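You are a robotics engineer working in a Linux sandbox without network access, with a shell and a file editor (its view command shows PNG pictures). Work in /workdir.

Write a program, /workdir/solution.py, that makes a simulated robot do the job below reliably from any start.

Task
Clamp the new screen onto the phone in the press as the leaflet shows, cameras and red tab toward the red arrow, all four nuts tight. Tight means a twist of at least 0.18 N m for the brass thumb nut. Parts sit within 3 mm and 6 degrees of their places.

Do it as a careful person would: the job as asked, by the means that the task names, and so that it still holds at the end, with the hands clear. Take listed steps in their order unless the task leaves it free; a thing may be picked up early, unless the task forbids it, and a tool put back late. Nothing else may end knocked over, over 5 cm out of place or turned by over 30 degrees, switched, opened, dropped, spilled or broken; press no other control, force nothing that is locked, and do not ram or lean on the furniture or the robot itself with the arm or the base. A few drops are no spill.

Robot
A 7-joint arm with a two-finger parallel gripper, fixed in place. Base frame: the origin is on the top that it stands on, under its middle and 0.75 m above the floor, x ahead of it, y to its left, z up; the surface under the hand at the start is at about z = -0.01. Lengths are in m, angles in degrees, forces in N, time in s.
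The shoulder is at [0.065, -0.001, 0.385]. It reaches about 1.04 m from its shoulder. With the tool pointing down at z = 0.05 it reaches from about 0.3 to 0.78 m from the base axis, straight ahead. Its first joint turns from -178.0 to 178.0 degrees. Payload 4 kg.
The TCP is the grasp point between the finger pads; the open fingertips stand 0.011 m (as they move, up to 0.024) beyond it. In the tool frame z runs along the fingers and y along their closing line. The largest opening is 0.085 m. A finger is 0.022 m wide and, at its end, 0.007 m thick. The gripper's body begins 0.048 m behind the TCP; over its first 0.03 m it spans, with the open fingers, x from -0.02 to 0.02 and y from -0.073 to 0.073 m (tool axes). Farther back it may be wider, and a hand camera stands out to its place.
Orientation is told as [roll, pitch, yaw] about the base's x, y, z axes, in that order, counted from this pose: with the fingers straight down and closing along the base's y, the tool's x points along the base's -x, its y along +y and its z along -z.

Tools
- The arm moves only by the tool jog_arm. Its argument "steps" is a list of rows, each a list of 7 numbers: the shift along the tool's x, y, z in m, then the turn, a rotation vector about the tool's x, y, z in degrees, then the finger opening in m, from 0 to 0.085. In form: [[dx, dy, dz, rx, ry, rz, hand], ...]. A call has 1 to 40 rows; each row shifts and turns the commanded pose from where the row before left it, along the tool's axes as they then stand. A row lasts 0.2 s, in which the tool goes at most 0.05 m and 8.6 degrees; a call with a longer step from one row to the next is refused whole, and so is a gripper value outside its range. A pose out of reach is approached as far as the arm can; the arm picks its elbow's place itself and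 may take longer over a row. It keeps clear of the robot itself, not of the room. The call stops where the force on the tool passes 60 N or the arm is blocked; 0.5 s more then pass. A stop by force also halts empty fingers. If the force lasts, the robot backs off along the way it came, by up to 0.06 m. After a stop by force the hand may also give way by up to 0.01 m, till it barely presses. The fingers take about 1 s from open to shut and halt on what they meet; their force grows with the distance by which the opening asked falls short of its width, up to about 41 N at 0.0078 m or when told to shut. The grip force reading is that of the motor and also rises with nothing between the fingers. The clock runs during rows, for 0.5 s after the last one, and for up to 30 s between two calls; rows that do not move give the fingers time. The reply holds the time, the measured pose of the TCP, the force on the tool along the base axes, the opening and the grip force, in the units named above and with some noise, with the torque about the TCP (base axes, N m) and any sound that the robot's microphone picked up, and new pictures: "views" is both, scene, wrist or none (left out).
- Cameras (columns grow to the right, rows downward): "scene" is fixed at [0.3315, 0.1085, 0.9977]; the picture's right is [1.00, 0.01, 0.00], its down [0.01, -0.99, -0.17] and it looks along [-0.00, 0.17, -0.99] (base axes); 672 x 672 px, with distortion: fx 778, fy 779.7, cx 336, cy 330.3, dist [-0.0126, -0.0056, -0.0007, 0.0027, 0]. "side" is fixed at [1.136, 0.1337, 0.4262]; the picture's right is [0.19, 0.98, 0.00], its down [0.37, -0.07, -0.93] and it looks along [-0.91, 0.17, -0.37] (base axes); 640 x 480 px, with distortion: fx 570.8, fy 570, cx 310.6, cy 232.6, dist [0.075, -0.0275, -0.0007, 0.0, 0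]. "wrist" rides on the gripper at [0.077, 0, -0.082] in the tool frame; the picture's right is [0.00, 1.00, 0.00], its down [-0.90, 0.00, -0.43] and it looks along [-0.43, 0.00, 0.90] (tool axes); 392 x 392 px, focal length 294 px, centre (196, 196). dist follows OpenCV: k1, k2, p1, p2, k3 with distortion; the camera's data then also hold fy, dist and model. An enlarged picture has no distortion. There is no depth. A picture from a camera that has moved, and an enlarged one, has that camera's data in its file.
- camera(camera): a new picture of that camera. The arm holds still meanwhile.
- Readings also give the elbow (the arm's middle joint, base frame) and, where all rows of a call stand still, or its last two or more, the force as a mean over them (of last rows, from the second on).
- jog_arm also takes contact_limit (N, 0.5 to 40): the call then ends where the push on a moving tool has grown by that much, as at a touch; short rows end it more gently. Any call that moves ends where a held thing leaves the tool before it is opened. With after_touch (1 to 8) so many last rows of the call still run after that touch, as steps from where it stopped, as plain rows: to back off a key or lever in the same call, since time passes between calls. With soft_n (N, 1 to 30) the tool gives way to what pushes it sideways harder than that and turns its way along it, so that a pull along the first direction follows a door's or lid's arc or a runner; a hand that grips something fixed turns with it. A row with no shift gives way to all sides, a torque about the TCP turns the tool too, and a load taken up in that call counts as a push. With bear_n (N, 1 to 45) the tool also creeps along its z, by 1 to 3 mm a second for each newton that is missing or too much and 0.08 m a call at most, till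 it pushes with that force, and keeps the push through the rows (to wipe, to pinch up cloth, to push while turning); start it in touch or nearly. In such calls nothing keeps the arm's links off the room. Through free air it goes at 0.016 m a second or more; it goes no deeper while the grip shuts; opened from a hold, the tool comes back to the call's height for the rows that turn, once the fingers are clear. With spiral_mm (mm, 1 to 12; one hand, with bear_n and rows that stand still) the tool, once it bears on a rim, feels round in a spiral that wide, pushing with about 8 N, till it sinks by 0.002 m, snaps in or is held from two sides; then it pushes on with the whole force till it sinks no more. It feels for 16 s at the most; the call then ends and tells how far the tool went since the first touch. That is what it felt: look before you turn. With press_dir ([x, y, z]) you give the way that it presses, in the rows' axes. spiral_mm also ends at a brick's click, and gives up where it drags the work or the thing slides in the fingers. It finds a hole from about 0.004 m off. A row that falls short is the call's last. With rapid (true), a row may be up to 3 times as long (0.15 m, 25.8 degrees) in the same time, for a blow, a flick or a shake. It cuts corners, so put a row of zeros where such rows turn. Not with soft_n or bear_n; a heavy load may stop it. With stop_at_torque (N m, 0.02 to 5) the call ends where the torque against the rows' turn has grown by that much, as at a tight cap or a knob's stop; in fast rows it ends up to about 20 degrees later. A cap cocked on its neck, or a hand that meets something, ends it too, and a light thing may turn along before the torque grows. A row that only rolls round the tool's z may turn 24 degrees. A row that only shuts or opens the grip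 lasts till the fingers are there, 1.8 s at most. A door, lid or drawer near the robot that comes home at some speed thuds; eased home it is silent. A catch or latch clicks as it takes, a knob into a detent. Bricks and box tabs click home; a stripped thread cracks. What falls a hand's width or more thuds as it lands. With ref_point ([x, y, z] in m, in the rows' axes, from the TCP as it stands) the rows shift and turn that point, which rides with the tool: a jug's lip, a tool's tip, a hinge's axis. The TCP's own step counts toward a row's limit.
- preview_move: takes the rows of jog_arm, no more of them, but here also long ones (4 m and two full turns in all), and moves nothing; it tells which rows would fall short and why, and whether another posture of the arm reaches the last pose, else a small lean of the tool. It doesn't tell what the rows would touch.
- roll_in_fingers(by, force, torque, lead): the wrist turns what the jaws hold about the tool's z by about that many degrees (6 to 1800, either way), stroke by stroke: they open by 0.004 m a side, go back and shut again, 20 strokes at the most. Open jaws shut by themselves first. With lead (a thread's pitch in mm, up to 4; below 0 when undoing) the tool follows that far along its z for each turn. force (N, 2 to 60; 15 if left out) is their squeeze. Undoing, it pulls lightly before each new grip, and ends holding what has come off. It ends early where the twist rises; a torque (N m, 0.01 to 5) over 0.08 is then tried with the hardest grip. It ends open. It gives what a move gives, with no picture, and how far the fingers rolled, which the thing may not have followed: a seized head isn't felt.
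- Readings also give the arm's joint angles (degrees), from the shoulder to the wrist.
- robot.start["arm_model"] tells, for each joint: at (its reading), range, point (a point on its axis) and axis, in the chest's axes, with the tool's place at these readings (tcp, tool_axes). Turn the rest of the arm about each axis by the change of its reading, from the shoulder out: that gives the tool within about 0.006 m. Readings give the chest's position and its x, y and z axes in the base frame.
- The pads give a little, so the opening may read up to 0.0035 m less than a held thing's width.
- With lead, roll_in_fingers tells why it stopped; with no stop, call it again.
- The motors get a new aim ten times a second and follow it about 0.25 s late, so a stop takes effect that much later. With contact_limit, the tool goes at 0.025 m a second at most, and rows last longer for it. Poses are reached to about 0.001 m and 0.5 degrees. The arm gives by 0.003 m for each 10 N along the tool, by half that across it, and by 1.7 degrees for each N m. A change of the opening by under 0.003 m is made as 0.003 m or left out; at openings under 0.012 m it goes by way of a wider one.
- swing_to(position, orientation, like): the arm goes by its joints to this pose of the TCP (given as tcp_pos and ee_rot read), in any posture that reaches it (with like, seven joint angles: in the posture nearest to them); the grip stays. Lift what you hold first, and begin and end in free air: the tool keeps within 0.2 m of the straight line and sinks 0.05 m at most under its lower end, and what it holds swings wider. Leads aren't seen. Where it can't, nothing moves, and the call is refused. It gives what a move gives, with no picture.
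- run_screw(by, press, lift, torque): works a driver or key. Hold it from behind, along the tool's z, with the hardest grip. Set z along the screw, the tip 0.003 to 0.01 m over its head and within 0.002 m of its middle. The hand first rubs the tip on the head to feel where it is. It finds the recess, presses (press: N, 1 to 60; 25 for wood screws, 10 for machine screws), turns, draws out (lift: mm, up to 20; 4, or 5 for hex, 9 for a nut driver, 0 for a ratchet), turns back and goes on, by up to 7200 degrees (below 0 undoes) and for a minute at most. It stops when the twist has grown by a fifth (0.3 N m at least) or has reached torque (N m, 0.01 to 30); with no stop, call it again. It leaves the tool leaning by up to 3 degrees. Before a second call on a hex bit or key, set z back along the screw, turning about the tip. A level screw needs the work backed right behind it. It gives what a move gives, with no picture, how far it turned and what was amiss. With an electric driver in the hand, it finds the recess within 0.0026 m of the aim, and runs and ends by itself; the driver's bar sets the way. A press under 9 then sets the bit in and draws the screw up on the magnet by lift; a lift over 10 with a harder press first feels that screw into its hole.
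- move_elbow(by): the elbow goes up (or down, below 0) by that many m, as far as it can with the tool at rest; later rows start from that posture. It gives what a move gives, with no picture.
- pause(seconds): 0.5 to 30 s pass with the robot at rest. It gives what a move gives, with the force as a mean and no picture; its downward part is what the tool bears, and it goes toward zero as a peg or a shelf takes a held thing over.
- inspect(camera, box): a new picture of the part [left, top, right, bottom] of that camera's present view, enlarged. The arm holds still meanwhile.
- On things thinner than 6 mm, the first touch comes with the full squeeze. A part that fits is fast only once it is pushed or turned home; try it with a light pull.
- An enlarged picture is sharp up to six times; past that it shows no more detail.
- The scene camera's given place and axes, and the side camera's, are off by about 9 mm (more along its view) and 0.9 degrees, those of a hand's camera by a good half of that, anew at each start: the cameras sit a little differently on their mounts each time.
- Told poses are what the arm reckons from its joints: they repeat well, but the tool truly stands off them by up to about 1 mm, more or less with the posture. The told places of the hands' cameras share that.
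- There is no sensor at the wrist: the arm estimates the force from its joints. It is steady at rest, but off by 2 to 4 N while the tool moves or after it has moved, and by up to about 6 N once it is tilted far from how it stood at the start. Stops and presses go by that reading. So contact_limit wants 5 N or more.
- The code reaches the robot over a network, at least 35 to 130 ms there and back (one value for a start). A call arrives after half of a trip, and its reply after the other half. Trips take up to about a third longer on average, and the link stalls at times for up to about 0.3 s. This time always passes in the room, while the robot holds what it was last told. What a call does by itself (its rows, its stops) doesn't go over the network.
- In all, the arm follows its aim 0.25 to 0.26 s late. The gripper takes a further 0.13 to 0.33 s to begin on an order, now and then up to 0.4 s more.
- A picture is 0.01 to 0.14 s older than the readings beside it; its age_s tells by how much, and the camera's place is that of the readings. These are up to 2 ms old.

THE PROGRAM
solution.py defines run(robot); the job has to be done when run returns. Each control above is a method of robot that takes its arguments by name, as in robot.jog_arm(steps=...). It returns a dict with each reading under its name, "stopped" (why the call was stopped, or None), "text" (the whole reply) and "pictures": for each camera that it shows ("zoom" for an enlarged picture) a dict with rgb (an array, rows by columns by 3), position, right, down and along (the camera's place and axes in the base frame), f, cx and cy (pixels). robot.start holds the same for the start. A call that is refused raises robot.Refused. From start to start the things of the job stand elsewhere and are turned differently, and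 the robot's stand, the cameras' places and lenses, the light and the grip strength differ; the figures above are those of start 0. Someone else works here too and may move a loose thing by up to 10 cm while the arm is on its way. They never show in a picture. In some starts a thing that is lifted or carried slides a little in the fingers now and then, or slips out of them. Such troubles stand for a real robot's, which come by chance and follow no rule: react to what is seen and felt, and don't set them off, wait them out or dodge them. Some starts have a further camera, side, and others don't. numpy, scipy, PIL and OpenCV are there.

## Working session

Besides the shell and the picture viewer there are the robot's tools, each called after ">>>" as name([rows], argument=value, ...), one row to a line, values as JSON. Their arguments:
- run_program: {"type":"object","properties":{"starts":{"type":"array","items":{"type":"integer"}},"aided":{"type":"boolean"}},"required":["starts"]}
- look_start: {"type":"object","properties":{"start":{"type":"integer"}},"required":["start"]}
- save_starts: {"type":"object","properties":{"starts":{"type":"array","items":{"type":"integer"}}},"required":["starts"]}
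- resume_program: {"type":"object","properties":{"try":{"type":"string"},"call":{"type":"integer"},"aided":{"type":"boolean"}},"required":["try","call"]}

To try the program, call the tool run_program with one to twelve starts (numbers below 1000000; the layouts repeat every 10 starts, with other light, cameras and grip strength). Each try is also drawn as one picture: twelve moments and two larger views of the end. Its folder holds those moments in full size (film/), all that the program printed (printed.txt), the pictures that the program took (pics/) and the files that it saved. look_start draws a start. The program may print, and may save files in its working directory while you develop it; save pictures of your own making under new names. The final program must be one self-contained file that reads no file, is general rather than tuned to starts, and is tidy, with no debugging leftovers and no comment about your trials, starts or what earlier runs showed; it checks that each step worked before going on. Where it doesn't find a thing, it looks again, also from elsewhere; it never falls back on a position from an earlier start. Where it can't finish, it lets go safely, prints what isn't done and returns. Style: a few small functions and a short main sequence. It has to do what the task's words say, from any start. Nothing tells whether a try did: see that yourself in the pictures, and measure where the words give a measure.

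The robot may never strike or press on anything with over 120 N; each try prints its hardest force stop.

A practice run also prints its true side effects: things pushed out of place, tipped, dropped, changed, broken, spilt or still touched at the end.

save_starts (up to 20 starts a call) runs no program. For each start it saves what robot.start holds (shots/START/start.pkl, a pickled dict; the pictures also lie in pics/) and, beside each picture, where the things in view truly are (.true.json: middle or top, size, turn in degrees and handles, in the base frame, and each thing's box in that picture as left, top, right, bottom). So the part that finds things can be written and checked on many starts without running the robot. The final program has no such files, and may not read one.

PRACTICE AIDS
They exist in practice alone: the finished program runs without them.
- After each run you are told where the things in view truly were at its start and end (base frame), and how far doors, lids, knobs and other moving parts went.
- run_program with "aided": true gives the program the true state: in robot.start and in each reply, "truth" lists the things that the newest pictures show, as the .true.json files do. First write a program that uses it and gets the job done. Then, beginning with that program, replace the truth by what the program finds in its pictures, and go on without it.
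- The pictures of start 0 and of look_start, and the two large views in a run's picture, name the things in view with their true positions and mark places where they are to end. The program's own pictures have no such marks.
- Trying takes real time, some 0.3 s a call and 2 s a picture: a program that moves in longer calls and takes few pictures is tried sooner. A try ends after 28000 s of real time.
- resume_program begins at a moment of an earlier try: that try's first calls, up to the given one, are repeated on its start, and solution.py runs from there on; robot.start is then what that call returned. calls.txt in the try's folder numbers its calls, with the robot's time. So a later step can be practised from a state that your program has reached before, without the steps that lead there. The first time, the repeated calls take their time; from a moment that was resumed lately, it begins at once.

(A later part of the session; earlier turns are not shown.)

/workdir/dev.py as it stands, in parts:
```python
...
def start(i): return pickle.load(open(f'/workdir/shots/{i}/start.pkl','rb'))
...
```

>>> run_program(starts=[300,301,302,303,304,305,306,307,308,309,310,311])

```text
start 300: the program ran to its end; ended at 1388 s after 423 calls; force stops 0; side effects: none; picture: runs/092_start300/film.png
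truly, at the start (base frame, m): black rubber cushion middle [0.134, 0.414, 0.003], turned -1.0 degrees; screenless phone middle [0.132, 0.322, 0.004], turned -1.0 degrees; new screen middle [0.13, 0.234, 0.002], turned -1.0 degrees; orange silicone pad middle [0.58, 0.198, 0.003], turned 9.0 degrees; pressure plate middle [0.566, 0.285, 0.005], turned 9.0 degrees; red clamp bar middle [0.553, 0.364, 0.005], turned 9.0 degrees; red clamp bar middle [0.545, 0.418, 0.005], turned 9.0 degrees; brass thumb nut middle [0.263, 0.461, -0.002], turned 42.0 degrees; brass thumb nut middle [0.419, 0.463, -0.002], turned -123.0 degrees; brass thumb nut middle [0.359, 0.181, -0.002], turned -174.0 degrees; brass thumb nut middle [0.318, 0.24, -0.002], turned -26.0 degrees; grey phone mat middle [0.132, 0.324, -0.005], turned -1.0 degrees; screen press leaflet middle [0.327, 0.619, 0.123], turned 2.0 degrees
truly, at the end (base frame, m): black rubber cushion middle [0.345, 0.35, 0.008], turned 0.0 degrees; screenless phone middle [0.345, 0.35, 0.014], turned 0.0 degrees; new screen middle [0.345, 0.35, 0.018], turned 0.0 degrees; orange silicone pad middle [0.345, 0.35, 0.023], turned 0.0 degrees; pressure plate middle [0.345, 0.35, 0.031], turned 0.0 degrees; red clamp bar middle [0.384, 0.351, 0.041], turned 90.0 degrees; red clamp bar middle [0.307, 0.351, 0.041], turned 90.0 degrees; brass thumb nut middle [0.383, 0.302, 0.054], turned -147.0 degrees; brass thumb nut middle [0.383, 0.398, 0.054], turned -128.0 degrees; brass thumb nut middle [0.307, 0.302, 0.054], turned -3.0 degrees; brass thumb nut middle [0.307, 0.398, 0.054], turned -133.0 degrees; screen press leaflet middle [0.327, 0.619, 0.123], turned 2.0 degrees; grey press parts mat middle [0.563, 0.301, -0.005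], turned 9.0 degrees; grey phone mat middle [0.132, 0.324, -0.005], turned -1.0 degrees; return label middle [0.75, 0.434, 0.043], turned 0.0 degrees; wall charger middle [0.747, 0.342, 0.001], turned 0.0 degrees
The screen is clamped and all four nuts are tight.

start 301: the program ran to its end; ended at 1357 s after 393 calls; force stops 0; side effects: none; picture: runs/092_start301/film.png
truly, at the start (base frame, m): black rubber cushion middle [0.317, -0.09, 0.013], turned -39.0 degrees; screenless phone middle [0.259, -0.161, 0.014], turned -39.0 degrees; new screen middle [0.203, -0.229, 0.012], turned -39.0 degrees; orange silicone pad middle [0.48, -0.536, 0.013], turned -40.0 degrees; pressure plate middle [0.537, -0.469, 0.015], turned -40.0 degrees; red clamp bar middle [0.588, -0.408, 0.015], turned -40.0 degrees; red clamp bar middle [0.623, -0.366, 0.015], turned -40.0 degrees; brass thumb nut middle [0.33, -0.383, 0.008], turned 164.0 degrees; brass thumb nut middle [0.262, -0.35, 0.008], turned 159.0 degrees; brass thumb nut middle [0.462, -0.157, 0.008], turned 95.0 degrees; brass thumb nut middle [0.544, -0.242, 0.008], turned 113.0 degrees; grey press parts mat middle [0.547, -0.457, 0.005], turned -40.0 degrees; grey phone mat middle [0.26, -0.16, 0.005], turned -39.0 degrees
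truly, at the end (base frame, m): black rubber cushion middle [0.421, -0.279, 0.018], turned -45.0 degrees; screenless phone middle [0.421, -0.28, 0.024], turned -45.0 degrees; new screen middle [0.421, -0.28, 0.028], turned -45.0 degrees; orange silicone pad middle [0.421, -0.279, 0.033], turned -45.0 degrees; pressure plate middle [0.421, -0.28, 0.041], turned -45.0 degrees; red clamp bar middle [0.448, -0.305, 0.051], turned 45.0 degrees; red clamp bar middle [0.395, -0.253, 0.051], turned 45.0 degrees; brass thumb nut middle [0.36, -0.286, 0.064], turned -51.0 degrees; brass thumb nut middle [0.414, -0.34, 0.064], turned -9.0 degrees; brass thumb nut middle [0.428, -0.219, 0.064], turned -38.0 degrees; brass thumb nut middle [0.481, -0.272, 0.064], turned 39.0 degrees; screen press leaflet middle [0.607, -0.099, 0.133], turned -41.0 degrees; grey press parts mat middle [0.547, -0.457, 0.005], turned -40.0 degrees; grey phone mat middle [0.26, -0.16, 0.005], turned -39.0 degrees; return label middle [0.766, -0.506, 0.053], turned -45.0 degrees; wall charger middle [0.699, -0.569, 0.011], turned -45.0 degrees
truly, parts that move: teal mailer left inner wall turns from 90 (shut) to 0 (open) degrees: 0 at the start, 0 to 0 on the way, 0 at the end
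The screen is clamped and all four nuts are tight.

start 302: the program ran to its end; ended at 1425 s after 407 calls; force stops 0; side effects: none; picture: runs/092_start302/film.png
truly, at the start (base frame, m): black rubber cushion middle [0.158, 0.39, 0.003], turned 1.0 degrees; screenless phone middle [0.16, 0.298, 0.004], turned 1.0 degrees; new screen middle [0.161, 0.21, 0.002], turned 1.0 degrees; orange silicone pad middle [0.582, 0.208, 0.003], turned 9.0 degrees; pressure plate middle [0.568, 0.295, 0.005], turned 9.0 degrees; red clamp bar middle [0.556, 0.374, 0.005], turned 9.0 degrees; red clamp bar middle [0.548, 0.427, 0.005], turned 9.0 degrees; brass thumb nut middle [0.172, 0.506, -0.002], turned 42.0 degrees; brass thumb nut middle [0.304, 0.225, -0.002], turned -69.0 degrees; brass thumb nut middle [0.436, 0.253, -0.002], turned 76.0 degrees; brass thumb nut middle [0.356, 0.205, -0.002], turned -60.0 degrees; screen press leaflet middle [0.433, 0.589, 0.123], turned 0.0 degrees; grey press parts mat middle [0.566, 0.311, -0.005], turned 9.0 degrees; grey phone mat middle [0.159, 0.3, -0.005], turned 1.0 degrees; return label middle [0.75, 0.434, 0.043], turned 0.0 degrees
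truly, at the end (base frame, m): black rubber cushion middle [0.345, 0.35, 0.008], turned 0.0 degrees; screenless phone middle [0.345, 0.35, 0.014], turned 0.0 degrees; new screen middle [0.345, 0.35, 0.018], turned 0.0 degrees; orange silicone pad middle [0.345, 0.35, 0.023], turned 0.0 degrees; pressure plate middle [0.345, 0.35, 0.031], turned 0.0 degrees; red clamp bar middle [0.383, 0.35, 0.041], turned 90.0 degrees; red clamp bar middle [0.307, 0.35, 0.041], turned 90.0 degrees; brass thumb nut middle [0.383, 0.302, 0.054], turned -126.0 degrees; brass thumb nut middle [0.383, 0.398, 0.054], turned -172.0 degrees; brass thumb nut middle [0.307, 0.302, 0.054], turned -124.0 degrees; brass thumb nut middle [0.307, 0.398, 0.054], turned -125.0 degrees; screen press leaflet middle [0.433, 0.589, 0.123], turned 0.0 degrees; grey phone mat middle [0.159, 0.3, -0.005], turned 1.0 degrees; grey press parts mat middle [0.566, 0.311, -0.005], turned 9.0 degrees; return label middle [0.75, 0.434, 0.043], turned 0.0 degrees; wall charger middle [0.747, 0.342, 0.001], turned 0.0 degrees
truly, parts that move: teal mailer left inner wall turns from 90 (shut) to 0 (open) degrees: 0 at the start, 0 to 0 on the way, 0 at the end
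The screen is clamped and all four nuts are tight.

start 303: the program ran to its end; ended at 1558 s after 421 calls; force stops 0; side effects: none; picture: runs/092_start303/film.png
truly, at the start (base frame, m): black rubber cushion middle [0.301, -0.111, 0.013], turned -40.0 degrees; screenless phone middle [0.242, -0.181, 0.014], turned -40.0 degrees; new screen middle [0.185, -0.248, 0.012], turned -40.0 degrees; orange silicone pad middle [0.473, -0.494, 0.013], turned -48.0 degrees; pressure plate middle [0.538, -0.434, 0.015], turned -48.0 degrees; red clamp bar middle [0.597, -0.38, 0.015], turned -48.0 degrees; red clamp bar middle [0.637, -0.344, 0.015], turned -48.0 degrees; brass thumb nut middle [0.286, -0.311, 0.008], turned 119.0 degrees; brass thumb nut middle [0.534, -0.219, 0.008], turned -75.0 degrees; brass thumb nut middle [0.354, -0.374, 0.008], turned 108.0 degrees; brass thumb nut middle [0.267, -0.382, 0.008], turned -99.0 degrees; screen press leaflet middle [0.578, -0.066, 0.133], turned -43.0 degrees; grey press parts mat middle [0.549, -0.424, 0.005], turned -48.0 degrees; grey phone mat middle [0.243, -0.179, 0.005], turned -40.0 degrees
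truly, at the end (base frame, m): black rubber cushion middle [0.42, -0.279, 0.018], turned -45.0 degrees; screenless phone middle [0.421, -0.28, 0.024], turned -45.0 degrees; new screen middle [0.421, -0.279, 0.028], turned -45.0 degrees; orange silicone pad middle [0.42, -0.279, 0.033], turned -45.0 degrees; pressure plate middle [0.421, -0.279, 0.041], turned -45.0 degrees; red clamp bar middle [0.447, -0.307, 0.051], turned -135.0 degrees; red clamp bar middle [0.393, -0.252, 0.051], turned 45.0 degrees; brass thumb nut middle [0.36, -0.286, 0.064], turned -77.0 degrees; brass thumb nut middle [0.481, -0.272, 0.064], turned -167.0 degrees; brass thumb nut middle [0.428, -0.219, 0.064], turned -26.0 degrees; brass thumb nut middle [0.414, -0.34, 0.064], turned 79.0 degrees; grey press parts mat middle [0.549, -0.424, 0.005], turned -48.0 degrees; screen press leaflet middle [0.578, -0.066, 0.133], turned -43.0 degrees; grey phone mat middle [0.243, -0.18, 0.005], turned -40.0 degrees; return label middle [0.766, -0.506, 0.053], turned -45.0 degrees; wall charger middle [0.699, -0.569, 0.011], turned -45.0 degrees
The screen is clamped and all four nuts are tight.

start 304: the program ran to its end; ended at 1420 s after 420 calls; force stops 0; side effects: none; picture: runs/092_start304/film.png
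truly, at the start (base frame, m): black rubber cushion middle [0.158, 0.389, 0.003], turned 2.0 degrees; screenless phone middle [0.161, 0.297, 0.004], turned 2.0 degrees; new screen middle [0.165, 0.209, 0.002], turned 2.0 degrees; orange silicone pad middle [0.536, 0.217, 0.003], turned -17.0 degrees; pressure plate middle [0.562, 0.301, 0.005], turned -17.0 degrees; red clamp bar middle [0.585, 0.378, 0.005], turned -17.0 degrees; red clamp bar middle [0.6, 0.429, 0.005], turned -17.0 degrees; brass thumb nut middle [0.391, 0.193, -0.002], turned 78.0 degrees; brass thumb nut middle [0.382, 0.474, -0.002], turned -124.0 degrees; brass thumb nut middle [0.222, 0.475, -0.002], turned -60.0 degrees; brass thumb nut middle [0.285, 0.174, -0.002], turned -36.0 degrees; screen press leaflet middle [0.386, 0.62, 0.123], turned -2.0 degrees; grey phone mat middle [0.161, 0.299, -0.005], turned 2.0 degrees; grey press parts mat middle [0.566, 0.316, -0.005], turned -17.0 degrees
truly, at the end (base frame, m): black rubber cushion middle [0.345, 0.35, 0.008], turned 0.0 degrees; screenless phone middle [0.345, 0.351, 0.014], turned 0.0 degrees; new screen middle [0.345, 0.35, 0.018], turned 0.0 degrees; orange silicone pad middle [0.345, 0.35, 0.023], turned 0.0 degrees; pressure plate middle [0.345, 0.35, 0.031], turned 0.0 degrees; red clamp bar middle [0.382, 0.351, 0.041], turned 90.0 degrees; red clamp bar middle [0.307, 0.35, 0.041], turned 91.0 degrees; brass thumb nut middle [0.383, 0.302, 0.054], turned -120.0 degrees; brass thumb nut middle [0.383, 0.398, 0.054], turned -116.0 degrees; brass thumb nut middle [0.307, 0.398, 0.054], turned -126.0 degrees; brass thumb nut middle [0.307, 0.302, 0.054], turned -138.0 degrees; screen press leaflet middle [0.386, 0.62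, 0.123], turned -2.0 degrees; grey phone mat middle [0.161, 0.299, -0.005], turned 2.0 degrees; grey press parts mat middle [0.566, 0.316, -0.005], turned -17.0 degrees; return label middle [0.75, 0.434, 0.043], turned 0.0 degrees; wall charger middle [0.747, 0.342, 0.001], turned 0.0 degrees
The screen is clamped and all four nuts are tight.

start 305: the program ran to its end; ended at 1526 s after 423 calls; force stops 0; side effects: none; picture: runs/092_start305/film.png
truly, at the start (base frame, m): black rubber cushion middle [0.307, -0.118, 0.013], turned -43.0 degrees; screenless phone middle [0.244, -0.185, 0.014], turned -43.0 degrees; new screen middle [0.183, -0.249, 0.012], turned -43.0 degrees; orange silicone pad middle [0.479, -0.504, 0.013], turned -38.0 degrees; pressure plate middle [0.532, -0.434, 0.015], turned -38.0 degrees; red clamp bar middle [0.581, -0.371, 0.015], turned -38.0 degrees; red clamp bar middle [0.614, -0.328, 0.015], turned -38.0 degrees; brass thumb nut middle [0.414, -0.107, 0.008], turned -4.0 degrees; brass thumb nut middle [0.313, -0.364, 0.008], turned -16.0 degrees; brass thumb nut middle [0.364, -0.423, 0.008], turned -12.0 degrees; brass thumb nut middle [0.234, -0.363, 0.008], turned 137.0 degrees; grey phone mat middle [0.245, -0.183, 0.005], turned -43.0 degrees
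truly, at the end (base frame, m): black rubber cushion middle [0.421, -0.279, 0.018], turned -45.0 degrees; screenless phone middle [0.421, -0.28, 0.024], turned -45.0 degrees; new screen middle [0.421, -0.279, 0.028], turned -45.0 degrees; orange silicone pad middle [0.42, -0.279, 0.033], turned -45.0 degrees; pressure plate middle [0.421, -0.28, 0.041], turned -45.0 degrees; red clamp bar middle [0.448, -0.305, 0.051], turned 45.0 degrees; red clamp bar middle [0.395, -0.252, 0.051], turned 45.0 degrees; brass thumb nut middle [0.414, -0.34, 0.064], turned -168.0 degrees; brass thumb nut middle [0.428, -0.219, 0.064], turned 157.0 degrees; brass thumb nut middle [0.481, -0.272, 0.064], turned -124.0 degrees; brass thumb nut middle [0.36, -0.286, 0.064], turned -53.0 degrees; grey press parts mat middle [0.542, -0.422, 0.005], turned -38.0 degrees; screen press leaflet middle [0.623, -0.11, 0.133], turned -45.0 degrees; grey phone mat middle [0.245, -0.183, 0.005], turned -43.0 degrees; return label middle [0.766, -0.506, 0.053], turned -45.0 degrees; wall charger middle [0.699, -0.569, 0.011], turned -45.0 degrees
The screen is clamped and all four nuts are tight.

start 306: the program ran to its end; ended at 1431 s after 420 calls; force stops 0; side effects: none; picture: runs/092_start306/film.png
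truly, at the start (base frame, m): black rubber cushion middle [0.12, 0.431, 0.003], turned 9.0 degrees; screenless phone middle [0.134, 0.34, 0.004], turned 9.0 degrees; new screen middle [0.147, 0.253, 0.002], turned 9.0 degrees; orange silicone pad middle [0.566, 0.229, 0.003], turned 8.0 degrees; pressure plate middle [0.554, 0.317, 0.005], turned 8.0 degrees; red clamp bar middle [0.543, 0.396, 0.005], turned 8.0 degrees; red clamp bar middle [0.535, 0.449, 0.005], turned 8.0 degrees; brass thumb nut middle [0.301, 0.151, -0.002], turned 125.0 degrees; brass thumb nut middle [0.411, 0.457, -0.002], turned -74.0 degrees; brass thumb nut middle [0.326, 0.222, -0.002], turned -63.0 degrees; brass thumb nut middle [0.419, 0.199, -0.002], turned 46.0 degrees; grey press parts mat middle [0.552, 0.332, -0.005], turned 8.0 degrees; screen press leaflet middle [0.332, 0.615, 0.123], turned -2.0 degrees; grey phone mat middle [0.133, 0.342, -0.005], turned 9.0 degrees; return label middle [0.75, 0.434, 0.043], turned 0.0 degrees; wall charger middle [0.747, 0.342, 0.001], turned 0.0 degrees
truly, at the end (base frame, m): black rubber cushion middle [0.345, 0.35, 0.008], turned 0.0 degrees; screenless phone middle [0.345, 0.35, 0.014], turned 0.0 degrees; new screen middle [0.345, 0.35, 0.018], turned 0.0 degrees; orange silicone pad middle [0.345, 0.35, 0.023], turned 0.0 degrees; pressure plate middle [0.345, 0.35, 0.031], turned 0.0 degrees; red clamp bar middle [0.382, 0.351, 0.041], turned 91.0 degrees; red clamp bar middle [0.307, 0.35, 0.041], turned 90.0 degrees; brass thumb nut middle [0.383, 0.302, 0.054], turned -47.0 degrees; brass thumb nut middle [0.307, 0.398, 0.054], turned 21.0 degrees; brass thumb nut middle [0.383, 0.398, 0.054], turned -78.0 degrees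; brass thumb nut middle [0.307, 0.302, 0.054], turned -138.0 degrees; screen press leaflet middle [0.332, 0.615, 0.123], turned -2.0 degrees; grey press parts mat middle [0.552, 0.332, -0.005], turned 8.0 degrees; grey phone mat middle [0.133, 0.342, -0.005], turned 9.0 degrees; return label middle [0.75, 0.434, 0.043], turned 0.0 degrees; wall charger middle [0.747, 0.342, 0.001], turned 0.0 degrees
The screen is clamped and all four nuts are tight.

start 307: the program ran to its end; ended at 1426 s after 442 calls; force stops 0; side effects: none; picture: runs/092_start307/film.png
truly, at the start (base frame, m): black rubber cushion middle [0.151, 0.435, 0.003], turned -19.0 degrees; screenless phone middle [0.122, 0.348, 0.004], turned -19.0 degrees; new screen middle [0.094, 0.264, 0.002], turned -19.0 degrees; orange silicone pad middle [0.533, 0.204, 0.003], turned -5.0 degrees; pressure plate middle [0.541, 0.292, 0.005], turned -5.0 degrees; red clamp bar middle [0.548, 0.372, 0.005], turned -5.0 degrees; red clamp bar middle [0.553, 0.425, 0.005], turned -5.0 degrees; brass thumb nut middle [0.406, 0.22, -0.002], turned -87.0 degrees; brass thumb nut middle [0.288, 0.234, -0.002], turned 153.0 degrees; brass thumb nut middle [0.412, 0.151, -0.002], turned -64.0 degrees; brass thumb nut middle [0.349, 0.148, -0.002], turned 5.0 degrees; screen press leaflet middle [0.347, 0.619, 0.123], turned -1.0 degrees; grey press parts mat middle [0.542, 0.308, -0.005], turned -5.0 degrees; grey phone mat middle [0.122, 0.35, -0.005], turned -19.0 degrees
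truly, at the end (base frame, m): black rubber cushion middle [0.344, 0.35, 0.008], turned 0.0 degrees; screenless phone middle [0.345, 0.35, 0.014], turned 0.0 degrees; new screen middle [0.345, 0.35, 0.018], turned 0.0 degrees; orange silicone pad middle [0.345, 0.35, 0.023], turned 0.0 degrees; pressure plate middle [0.345, 0.35, 0.031], turned 0.0 degrees; red clamp bar middle [0.383, 0.351, 0.041], turned 90.0 degrees; red clamp bar middle [0.308, 0.351, 0.041], turned 90.0 degrees; brass thumb nut middle [0.307, 0.302, 0.054], turned 82.0 degrees; brass thumb nut middle [0.307, 0.398, 0.054], turned 95.0 degrees; brass thumb nut middle [0.383, 0.398, 0.054], turned -177.0 degrees; brass thumb nut middle [0.383, 0.302, 0.054], turned 177.0 degrees; grey press parts mat middle [0.542, 0.308, -0.005], turned -5.0 degrees; screen press leaflet middle [0.347, 0.619, 0.123], turned -1.0 degrees; grey phone mat middle [0.122, 0.349, -0.005], turned -18.0 degrees; return label middle [0.75, 0.434, 0.043], turned 0.0 degrees; wall charger middle [0.747, 0.342, 0.001], turned 0.0 degrees
The screen is clamped and all four nuts are tight.

start 308: the program ran to its end; ended at 1405 s after 420 calls; force stops 0; side effects: none; picture: runs/092_start308/film.png
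truly, at the start (base frame, m): black rubber cushion middle [0.277, -0.107, 0.013], turned -48.0 degrees; screenless phone middle [0.209, -0.169, 0.014], turned -48.0 degrees; new screen middle [0.144, -0.228, 0.012], turned -48.0 degrees; orange silicone pad middle [0.464, -0.519, 0.013], turned -41.0 degrees; pressure plate middle [0.523, -0.453, 0.015], turned -41.0 degrees; red clamp bar middle [0.576, -0.393, 0.015], turned -41.0 degrees; red clamp bar middle [0.611, -0.353, 0.015], turned -41.0 degrees; brass thumb nut middle [0.281, -0.308, 0.008], turned -128.0 degrees; brass thumb nut middle [0.423, -0.121, 0.008], turned 112.0 degrees; brass thumb nut middle [0.484, -0.203, 0.008], turned 64.0 degrees; brass thumb nut middle [0.34, -0.383, 0.008], turned -3.0 degrees; yellow scrap dish middle [-0.125, -0.45, 0.018], turned 45.0 degrees; grey phone mat middle [0.211, -0.167, 0.005], turned -48.0 degrees
truly, at the end (base frame, m): black rubber cushion middle [0.421, -0.28, 0.018], turned -45.0 degrees; screenless phone middle [0.421, -0.279, 0.023], turned -45.0 degrees; new screen middle [0.421, -0.28, 0.028], turned -45.0 degrees; orange silicone pad middle [0.421, -0.279, 0.033], turned -45.0 degrees; pressure plate middle [0.421, -0.279, 0.041], turned -45.0 degrees; red clamp bar middle [0.447, -0.307, 0.051], turned -135.0 degrees; red clamp bar middle [0.393, -0.253, 0.051], turned 45.0 degrees; brass thumb nut middle [0.36, -0.286, 0.064], turned 42.0 degrees; brass thumb nut middle [0.414, -0.34, 0.064], turned -98.0 degrees; brass thumb nut middle [0.481, -0.272, 0.064], turned -49.0 degrees; brass thumb nut middle [0.428, -0.219, 0.064], turned -168.0 degrees; grey press parts mat middle [0.533, -0.441, 0.005], turned -41.0 degrees; screen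 press leaflet middle [0.578, -0.062, 0.133], turned -46.0 degrees; grey phone mat middle [0.211, -0.167, 0.005], turned -48.0 degrees; return label middle [0.766, -0.506, 0.053], turned -45.0 degrees; wall charger middle [0.699, -0.569, 0.011], turned -45.0 degrees
truly, parts that move: curing button slides from 0 (shut) to 2 (open) mm: -0 at the start, -0 to -0 on the way, -0 at the end; teal mailer left inner wall turns from 90 (shut) to 0 (open) degrees: 0 at the start, 0 to 0 on the way, 0 at the end
The screen is clamped and all four nuts are tight.

start 309: the program ran to its end; ended at 1422 s after 397 calls; force stops 0; side effects: none; picture: runs/092_start309/film.png
truly, at the start (base frame, m): black rubber cushion middle [0.319, -0.068, 0.013], turned -32.0 degrees; screenless phone middle [0.27, -0.146, 0.014], turned -32.0 degrees; new screen middle [0.224, -0.221, 0.012], turned -32.0 degrees; orange silicone pad middle [0.439, -0.5, 0.013], turned -60.0 degrees; pressure plate middle [0.515, -0.457, 0.015], turned -60.0 degrees; red clamp bar middle [0.584, -0.417, 0.015], turned -60.0 degrees; red clamp bar middle [0.631, -0.39, 0.015], turned -60.0 degrees; brass thumb nut middle [0.473, -0.184, 0.008], turned 97.0 degrees; brass thumb nut middle [0.305, -0.314, 0.008], turned 154.0 degrees; brass thumb nut middle [0.354, -0.34, 0.008], turned 27.0 degrees; brass thumb nut middle [0.33, -0.411, 0.008], turned -62.0 degrees; yellow scrap dish middle [-0.125, -0.45, 0.018], turned 45.0 degrees
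truly, at the end (base frame, m): black rubber cushion middle [0.421, -0.279, 0.018], turned -45.0 degrees; screenless phone middle [0.421, -0.279, 0.024], turned -45.0 degrees; new screen middle [0.421, -0.279, 0.028], turned -45.0 degrees; orange silicone pad middle [0.421, -0.279, 0.033], turned -45.0 degrees; pressure plate middle [0.421, -0.279, 0.041], turned -45.0 degrees; red clamp bar middle [0.448, -0.307, 0.051], turned 45.0 degrees; red clamp bar middle [0.393, -0.253, 0.051], turned 46.0 degrees; brass thumb nut middle [0.428, -0.219, 0.064], turned -87.0 degrees; brass thumb nut middle [0.36, -0.286, 0.064], turned -73.0 degrees; brass thumb nut middle [0.481, -0.272, 0.064], turned 10.0 degrees; brass thumb nut middle [0.414, -0.34, 0.064], turned 118.0 degrees; screen press leaflet middle [0.642, -0.131, 0.133], turned -47.0 degrees; grey press parts mat middle [0.529, -0.449, 0.005], turned -60.0 degrees; grey phone mat middle [0.271, -0.144, 0.005], turned -32.0 degrees; return label middle [0.766, -0.506, 0.053], turned -45.0 degrees; wall charger middle [0.699, -0.569, 0.011], turned -45.0 degrees
The screen is clamped and all four nuts are tight.

start 310: the program ran to its end; ended at 1449 s after 423 calls; force stops 0; side effects: none; picture: runs/092_start310/film.png
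truly, at the start (base frame, m): black rubber cushion middle [0.134, 0.414, 0.003], turned -1.0 degrees; screenless phone middle [0.132, 0.322, 0.004], turned -1.0 degrees; new screen middle [0.13, 0.234, 0.002], turned -1.0 degrees; orange silicone pad middle [0.58, 0.198, 0.003], turned 9.0 degrees; pressure plate middle [0.566, 0.285, 0.005], turned 9.0 degrees; red clamp bar middle [0.554, 0.364, 0.005], turned 9.0 degrees; red clamp bar middle [0.545, 0.417, 0.005], turned 9.0 degrees; brass thumb nut middle [0.263, 0.461, -0.002], turned 42.0 degrees; brass thumb nut middle [0.419, 0.463, -0.002], turned -123.0 degrees; brass thumb nut middle [0.359, 0.181, -0.002], turned -174.0 degrees; brass thumb nut middle [0.318, 0.24, -0.002], turned -26.0 degrees; grey press parts mat middle [0.563, 0.301, -0.005], turned 9.0 degrees; sleeved phone middle [0.748, 0.228, -0.001], turned 90.0 degrees
truly, at the end (base frame, m): black rubber cushion middle [0.345, 0.35, 0.008], turned 0.0 degrees; screenless phone middle [0.345, 0.35, 0.013], turned 0.0 degrees; new screen middle [0.345, 0.35, 0.018], turned 0.0 degrees; orange silicone pad middle [0.345, 0.35, 0.023], turned 0.0 degrees; pressure plate middle [0.345, 0.35, 0.031], turned 0.0 degrees; red clamp bar middle [0.383, 0.349, 0.041], turned 90.0 degrees; red clamp bar middle [0.306, 0.35, 0.041], turned 90.0 degrees; brass thumb nut middle [0.383, 0.302, 0.054], turned -170.0 degrees; brass thumb nut middle [0.383, 0.398, 0.054], turned -118.0 degrees; brass thumb nut middle [0.307, 0.302, 0.054], turned -4.0 degrees; brass thumb nut middle [0.307, 0.398, 0.054], turned -161.0 degrees; screen press leaflet middle [0.328, 0.619, 0.123], turned 2.0 degrees; grey press parts mat middle [0.563, 0.301, -0.005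], turned 9.0 degrees; grey phone mat middle [0.132, 0.324, -0.005], turned -1.0 degrees; return label middle [0.75, 0.434, 0.043], turned 0.0 degrees; wall charger middle [0.747, 0.342, 0.001], turned 0.0 degrees
truly, parts that move: teal mailer left inner wall turns from 90 (shut) to 0 (open) degrees: 0 at the start, 0 to 0 on the way, 0 at the end
The screen is clamped and all four nuts are tight.

start 311: the program ran to its end; ended at 1538 s after 410 calls; force stops 0; side effects: none; picture: runs/092_start311/film.png
truly, at the start (base frame, m): black rubber cushion middle [0.317, -0.09, 0.013], turned -39.0 degrees; screenless phone middle [0.259, -0.161, 0.014], turned -39.0 degrees; new screen middle [0.203, -0.229, 0.012], turned -39.0 degrees; orange silicone pad middle [0.48, -0.536, 0.013], turned -40.0 degrees; pressure plate middle [0.537, -0.469, 0.015], turned -40.0 degrees; red clamp bar middle [0.588, -0.408, 0.015], turned -40.0 degrees; red clamp bar middle [0.623, -0.366, 0.015], turned -40.0 degrees; brass thumb nut middle [0.33, -0.383, 0.008], turned 164.0 degrees; brass thumb nut middle [0.262, -0.35, 0.008], turned 159.0 degrees; brass thumb nut middle [0.462, -0.157, 0.008], turned 95.0 degrees; brass thumb nut middle [0.544, -0.242, 0.008], turned 113.0 degrees; grey phone mat middle [0.26, -0.16, 0.005], turned -39.0 degrees; screen press leaflet middle [0.607, -0.099, 0.133], turned -41.0 degrees; grey press parts mat middle [0.547, -0.457, 0.005], turned -40.0 degrees
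truly, at the end (base frame, m): black rubber cushion middle [0.421, -0.28, 0.018], turned -45.0 degrees; screenless phone middle [0.421, -0.28, 0.024], turned -45.0 degrees; new screen middle [0.421, -0.279, 0.028], turned -45.0 degrees; orange silicone pad middle [0.42, -0.279, 0.033], turned -45.0 degrees; pressure plate middle [0.421, -0.279, 0.041], turned -45.0 degrees; red clamp bar middle [0.448, -0.306, 0.051], turned 45.0 degrees; red clamp bar middle [0.395, -0.253, 0.051], turned 45.0 degrees; brass thumb nut middle [0.36, -0.286, 0.064], turned -19.0 degrees; brass thumb nut middle [0.414, -0.34, 0.064], turned -2.0 degrees; brass thumb nut middle [0.428, -0.219, 0.064], turned -48.0 degrees; brass thumb nut middle [0.481, -0.272, 0.064], turned 8.0 degrees; screen press leaflet middle [0.607, -0.099, 0.133], turned -41.0 degrees; grey press parts mat middle [0.547, -0.457, 0.005], turned -40.0 degrees; grey phone mat middle [0.26, -0.16, 0.005], turned -39.0 degrees; return label middle [0.766, -0.506, 0.053], turned -45.0 degrees; wall charger middle [0.699, -0.569, 0.011], turned -45.0 degrees
truly, parts that move: teal mailer left inner wall turns from 90 (shut) to 0 (open) degrees: 0 at the start, 0 to 0 on the way, 0 at the end
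The screen is clamped and all four nuts are tight.
```

```bash
cd /workdir && cat > fin.py <<'EOF'
import glob,os
from PIL import Image, ImageDraw
rows=[]
for d in sorted(glob.glob('runs/092_start*')):
    C=[l.split() for l in open(d+'/calls.txt')]
    code=''.join({'camera':'C','inspect':'i','roll_in_fingers':'R'}.get(c[3],'') for c in C)
    print(d[-3:], code)
EOF
python3 fin.py; md5sum solution.py runs/092_start311/solution.py
```

```text
300 CiiiiCiiCiiiiiCiiiiiCiiiCiiiiiCCCCiiiiiCiiiiiCiiiiiiCiiiiiCiiiiiiRRRCiiiiiiRRRCiiiiiRRRCCCiiiiiRRRRRRRRRRRRRRRiiii
301 CiiiiCiiCiiiiiCiiiiiCiiiiiCCCCiiiiiCiiiiiCiiiiiiCiiiiiCiiiiiRRRCiiiiiiRRRCiiiiiRRRCiiiiiRRRRRRRRRRRRRRRiiii
302 CiiiiCiiCiiiiiCiiiiiCiiiiiCCCCiiiiiCiiiiiCiiiiiiCiiiiiCCiiiiiiiRRRCiiiiiRRRCCCiiiiiiRRRCCCiiiiiRRRRRRRRRRRRRRRiiii
303 CiiiiCiiCiiiiiiiCiiiiiCiiiiiCCCCiiiiiCiiiCiiiiiiiiCiiiiiiCiiiiiCiiiiiRRRCiiiiiiRRRCiiiiiiRRRCiiiiiRRRRRRRRRRRRRRRiiii
304 CiiiiCiiCiiiiiCiiiiiCiiiiiCCCCiiiiiCiiiCiiiiiCiiiiiiCiiiiiCiiiCiiiiiiiRRRCiiiiiRRRCCiiiiiRRRCiiiiiRRRRRRRRRRRRRRRiiii
305 CiiiiCiiCiiiiiCiiiiiCiiiiiCCCCiiiiiCiiiiiCiiiiiiiiCiiiiiCiiiiiRRRCiiiiiiRRRCiiiiiRRRCCiiiiiRRRRRRRRRRRRRRRRRRRiiii
306 CCiiiiCiiCiiiiiiiCiiiiiCiiiiiCCCCiiiiiCiiiiiCiiiiiiCiiiiiiiCiiiCiiiiiiRRRCiiiiiiiRRRCCiiiiiRRRCiiiiiRRRRRRRRRRRRRRRiiii
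307 CiiiiCiiCiiiiiCiiiiiCiiiCiiiiiCCCCiiiiiCiiiiiCiiiiiiCiiiiiCiiiiiRRRCiiiiiiiRRRCiiiiiiRRRCiiiiiRRRRRRRRRRRRRRRiiii
308 CiiiiCiiCiiiiiCiiiiiCiiiiiCCCCiiiiiiiCiiiiiCiiiiiiCiiiiiCCiiiiiiiiRRRCiiiiiiiRRRCiiiiiRRRCCiiCiiiiiRRRRRRRRRRRRRRRiiii
309 CiiiiCiiCiiiiiCiiiiiCiiiiiCCCCiiiiiCiiiiiCiiiiiiCiiiiiCCiiiiiiiRRRCiiiiiiiRRRCiiiiiRRRCiiiiiRRRRRRRRRRRRRRRiiii
310 CiiiiCiiCiiiiiCiiiiiCiiiCiiiiiCCCCiiiiiCiiiiiCiiiiiiCiiiiiCiiiiiiRRRCiiiiiiRRRCiiiiiRRRCCCiiiiiRRRRRRRRRRRRRRRiiii
311 CiiiiCiiCiiiiiCiiiiiCiiiiiCCCCiiiiiCiiiiiCiiiiiiiiiiCiiiiiCiiiiiRRRCiiiiiiRRRCiiiiiRRRCiiCiiiiiRRRRRRRRRRRRRRRiiii
baac85ff66e23fe9a5b0d870956d4233  solution.py
baac85ff66e23fe9a5b0d870956d4233  runs/092_start311/solution.py
```

View /workdir/runs/092_start311/film.png

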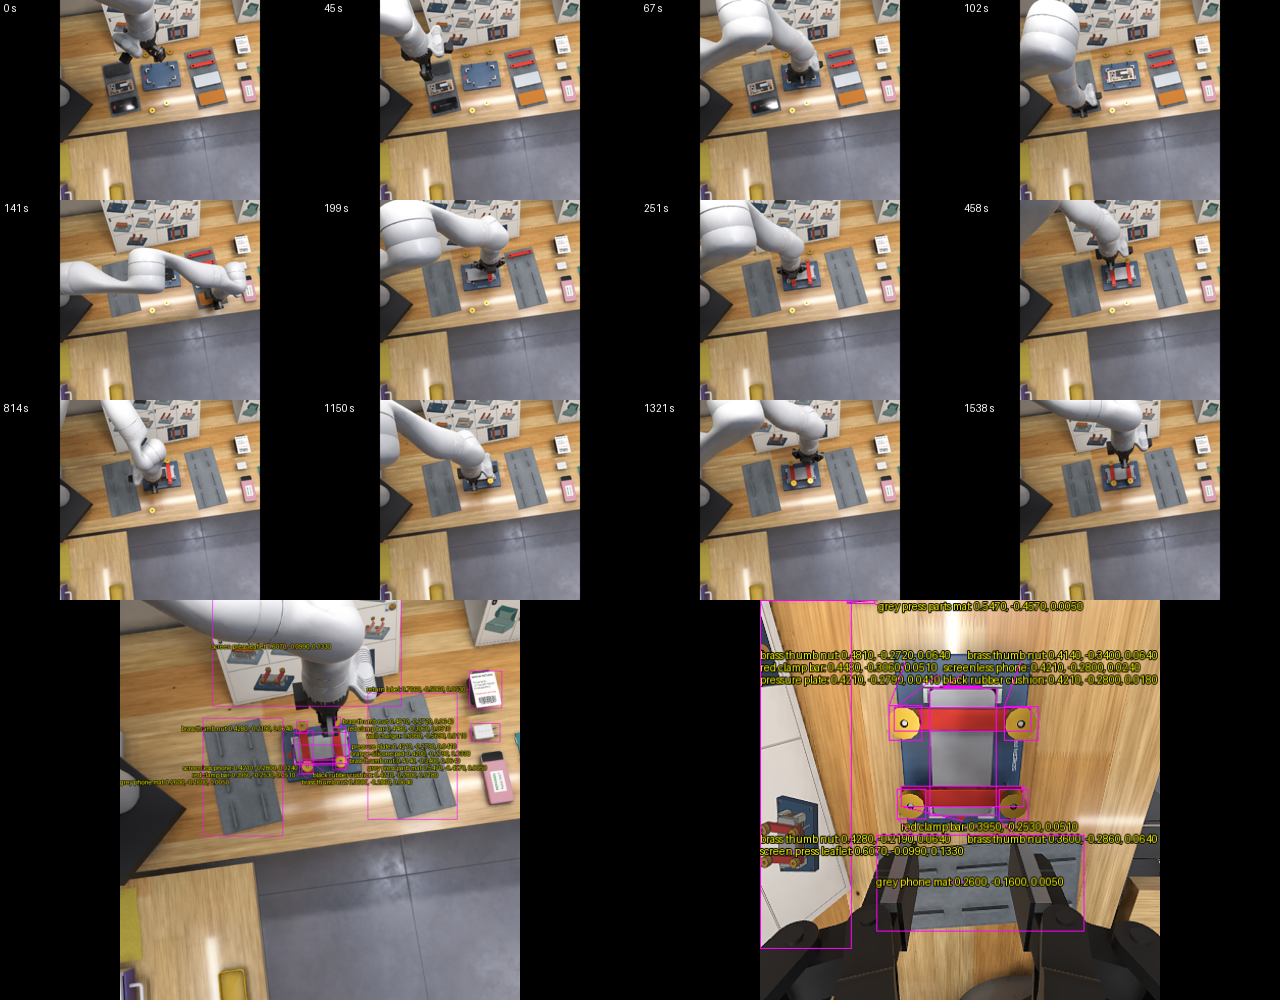

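```bash
cd /workdir && cat > fin2.py <<'EOF'
import glob,os,re
from PIL import Image, ImageDraw
S=150; rows=[]
for st,pat,nth in ((303,'CiiiC',0),(304,'CiiiC',0),(304,'CiiiC',1),(306,'CiiiC',0),(308,'CiiC',1),(311,'CiiC',1),(310,'CiiiC',0)):
    d=f'runs/092_start{st}'
    fs=[f for f in sorted(glob.glob(d+'/pics/*_zoom.png')+glob.glob(d+'/pics/*_wrist.png')) if not os.path.basename(f).startswith('000')]
    code=''.join('C' if 'wrist' in f else 'i' for f in fs)
    k=[m.start() for m in re.finditer(f'(?={pat})',code)][nth]
    row=Image.new('RGB',(S*10,S))
    for i,f in enumerate(fs[k:k+10]):
        m=Image.open(f).convert('RGB').resize((S,S),Image.LANCZOS); dr=ImageDraw.Draw(m); dr.rectangle([0,0,60,10],fill='black'); dr.text((1,0),f'{st} {os.path.basename(f)[:3]}',fill='white'); row.paste(m,(i*S,0))
    rows.append(row)
W=Image.new('RGB',(S*10,S*len(rows)))
for i,r in enumerate(rows): W.paste(r,(0,i*S))
W.save('v/a.png')
EOF
python3 fin2.py
```

```text
(no output)
```

View /workdir/v/a.png

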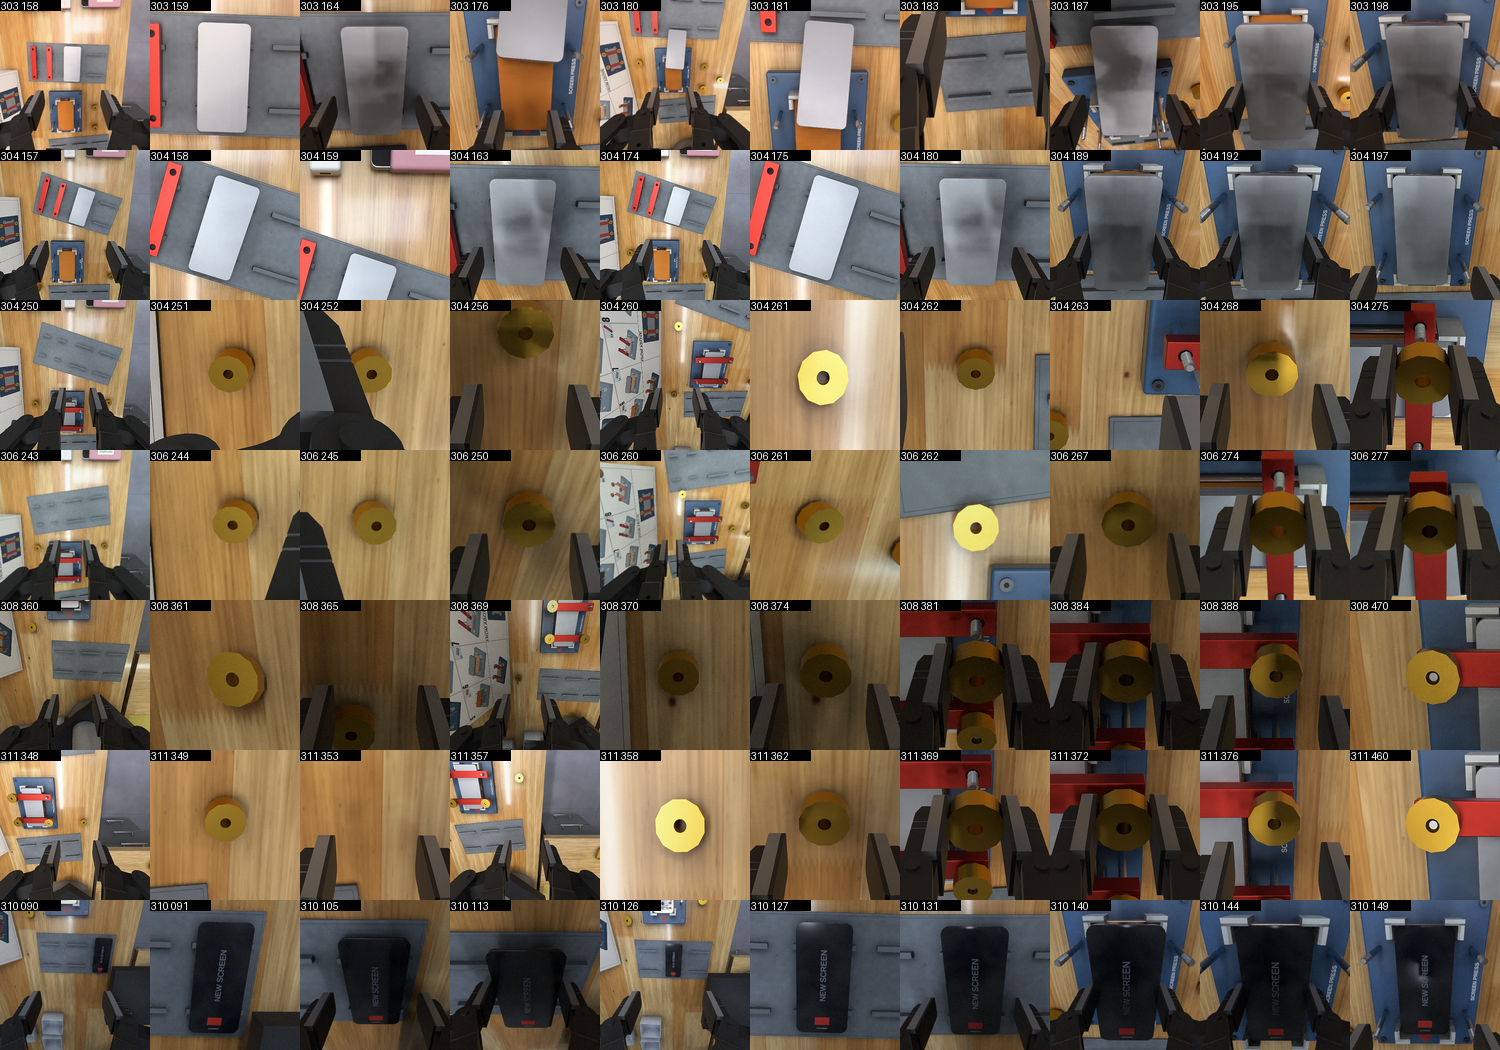

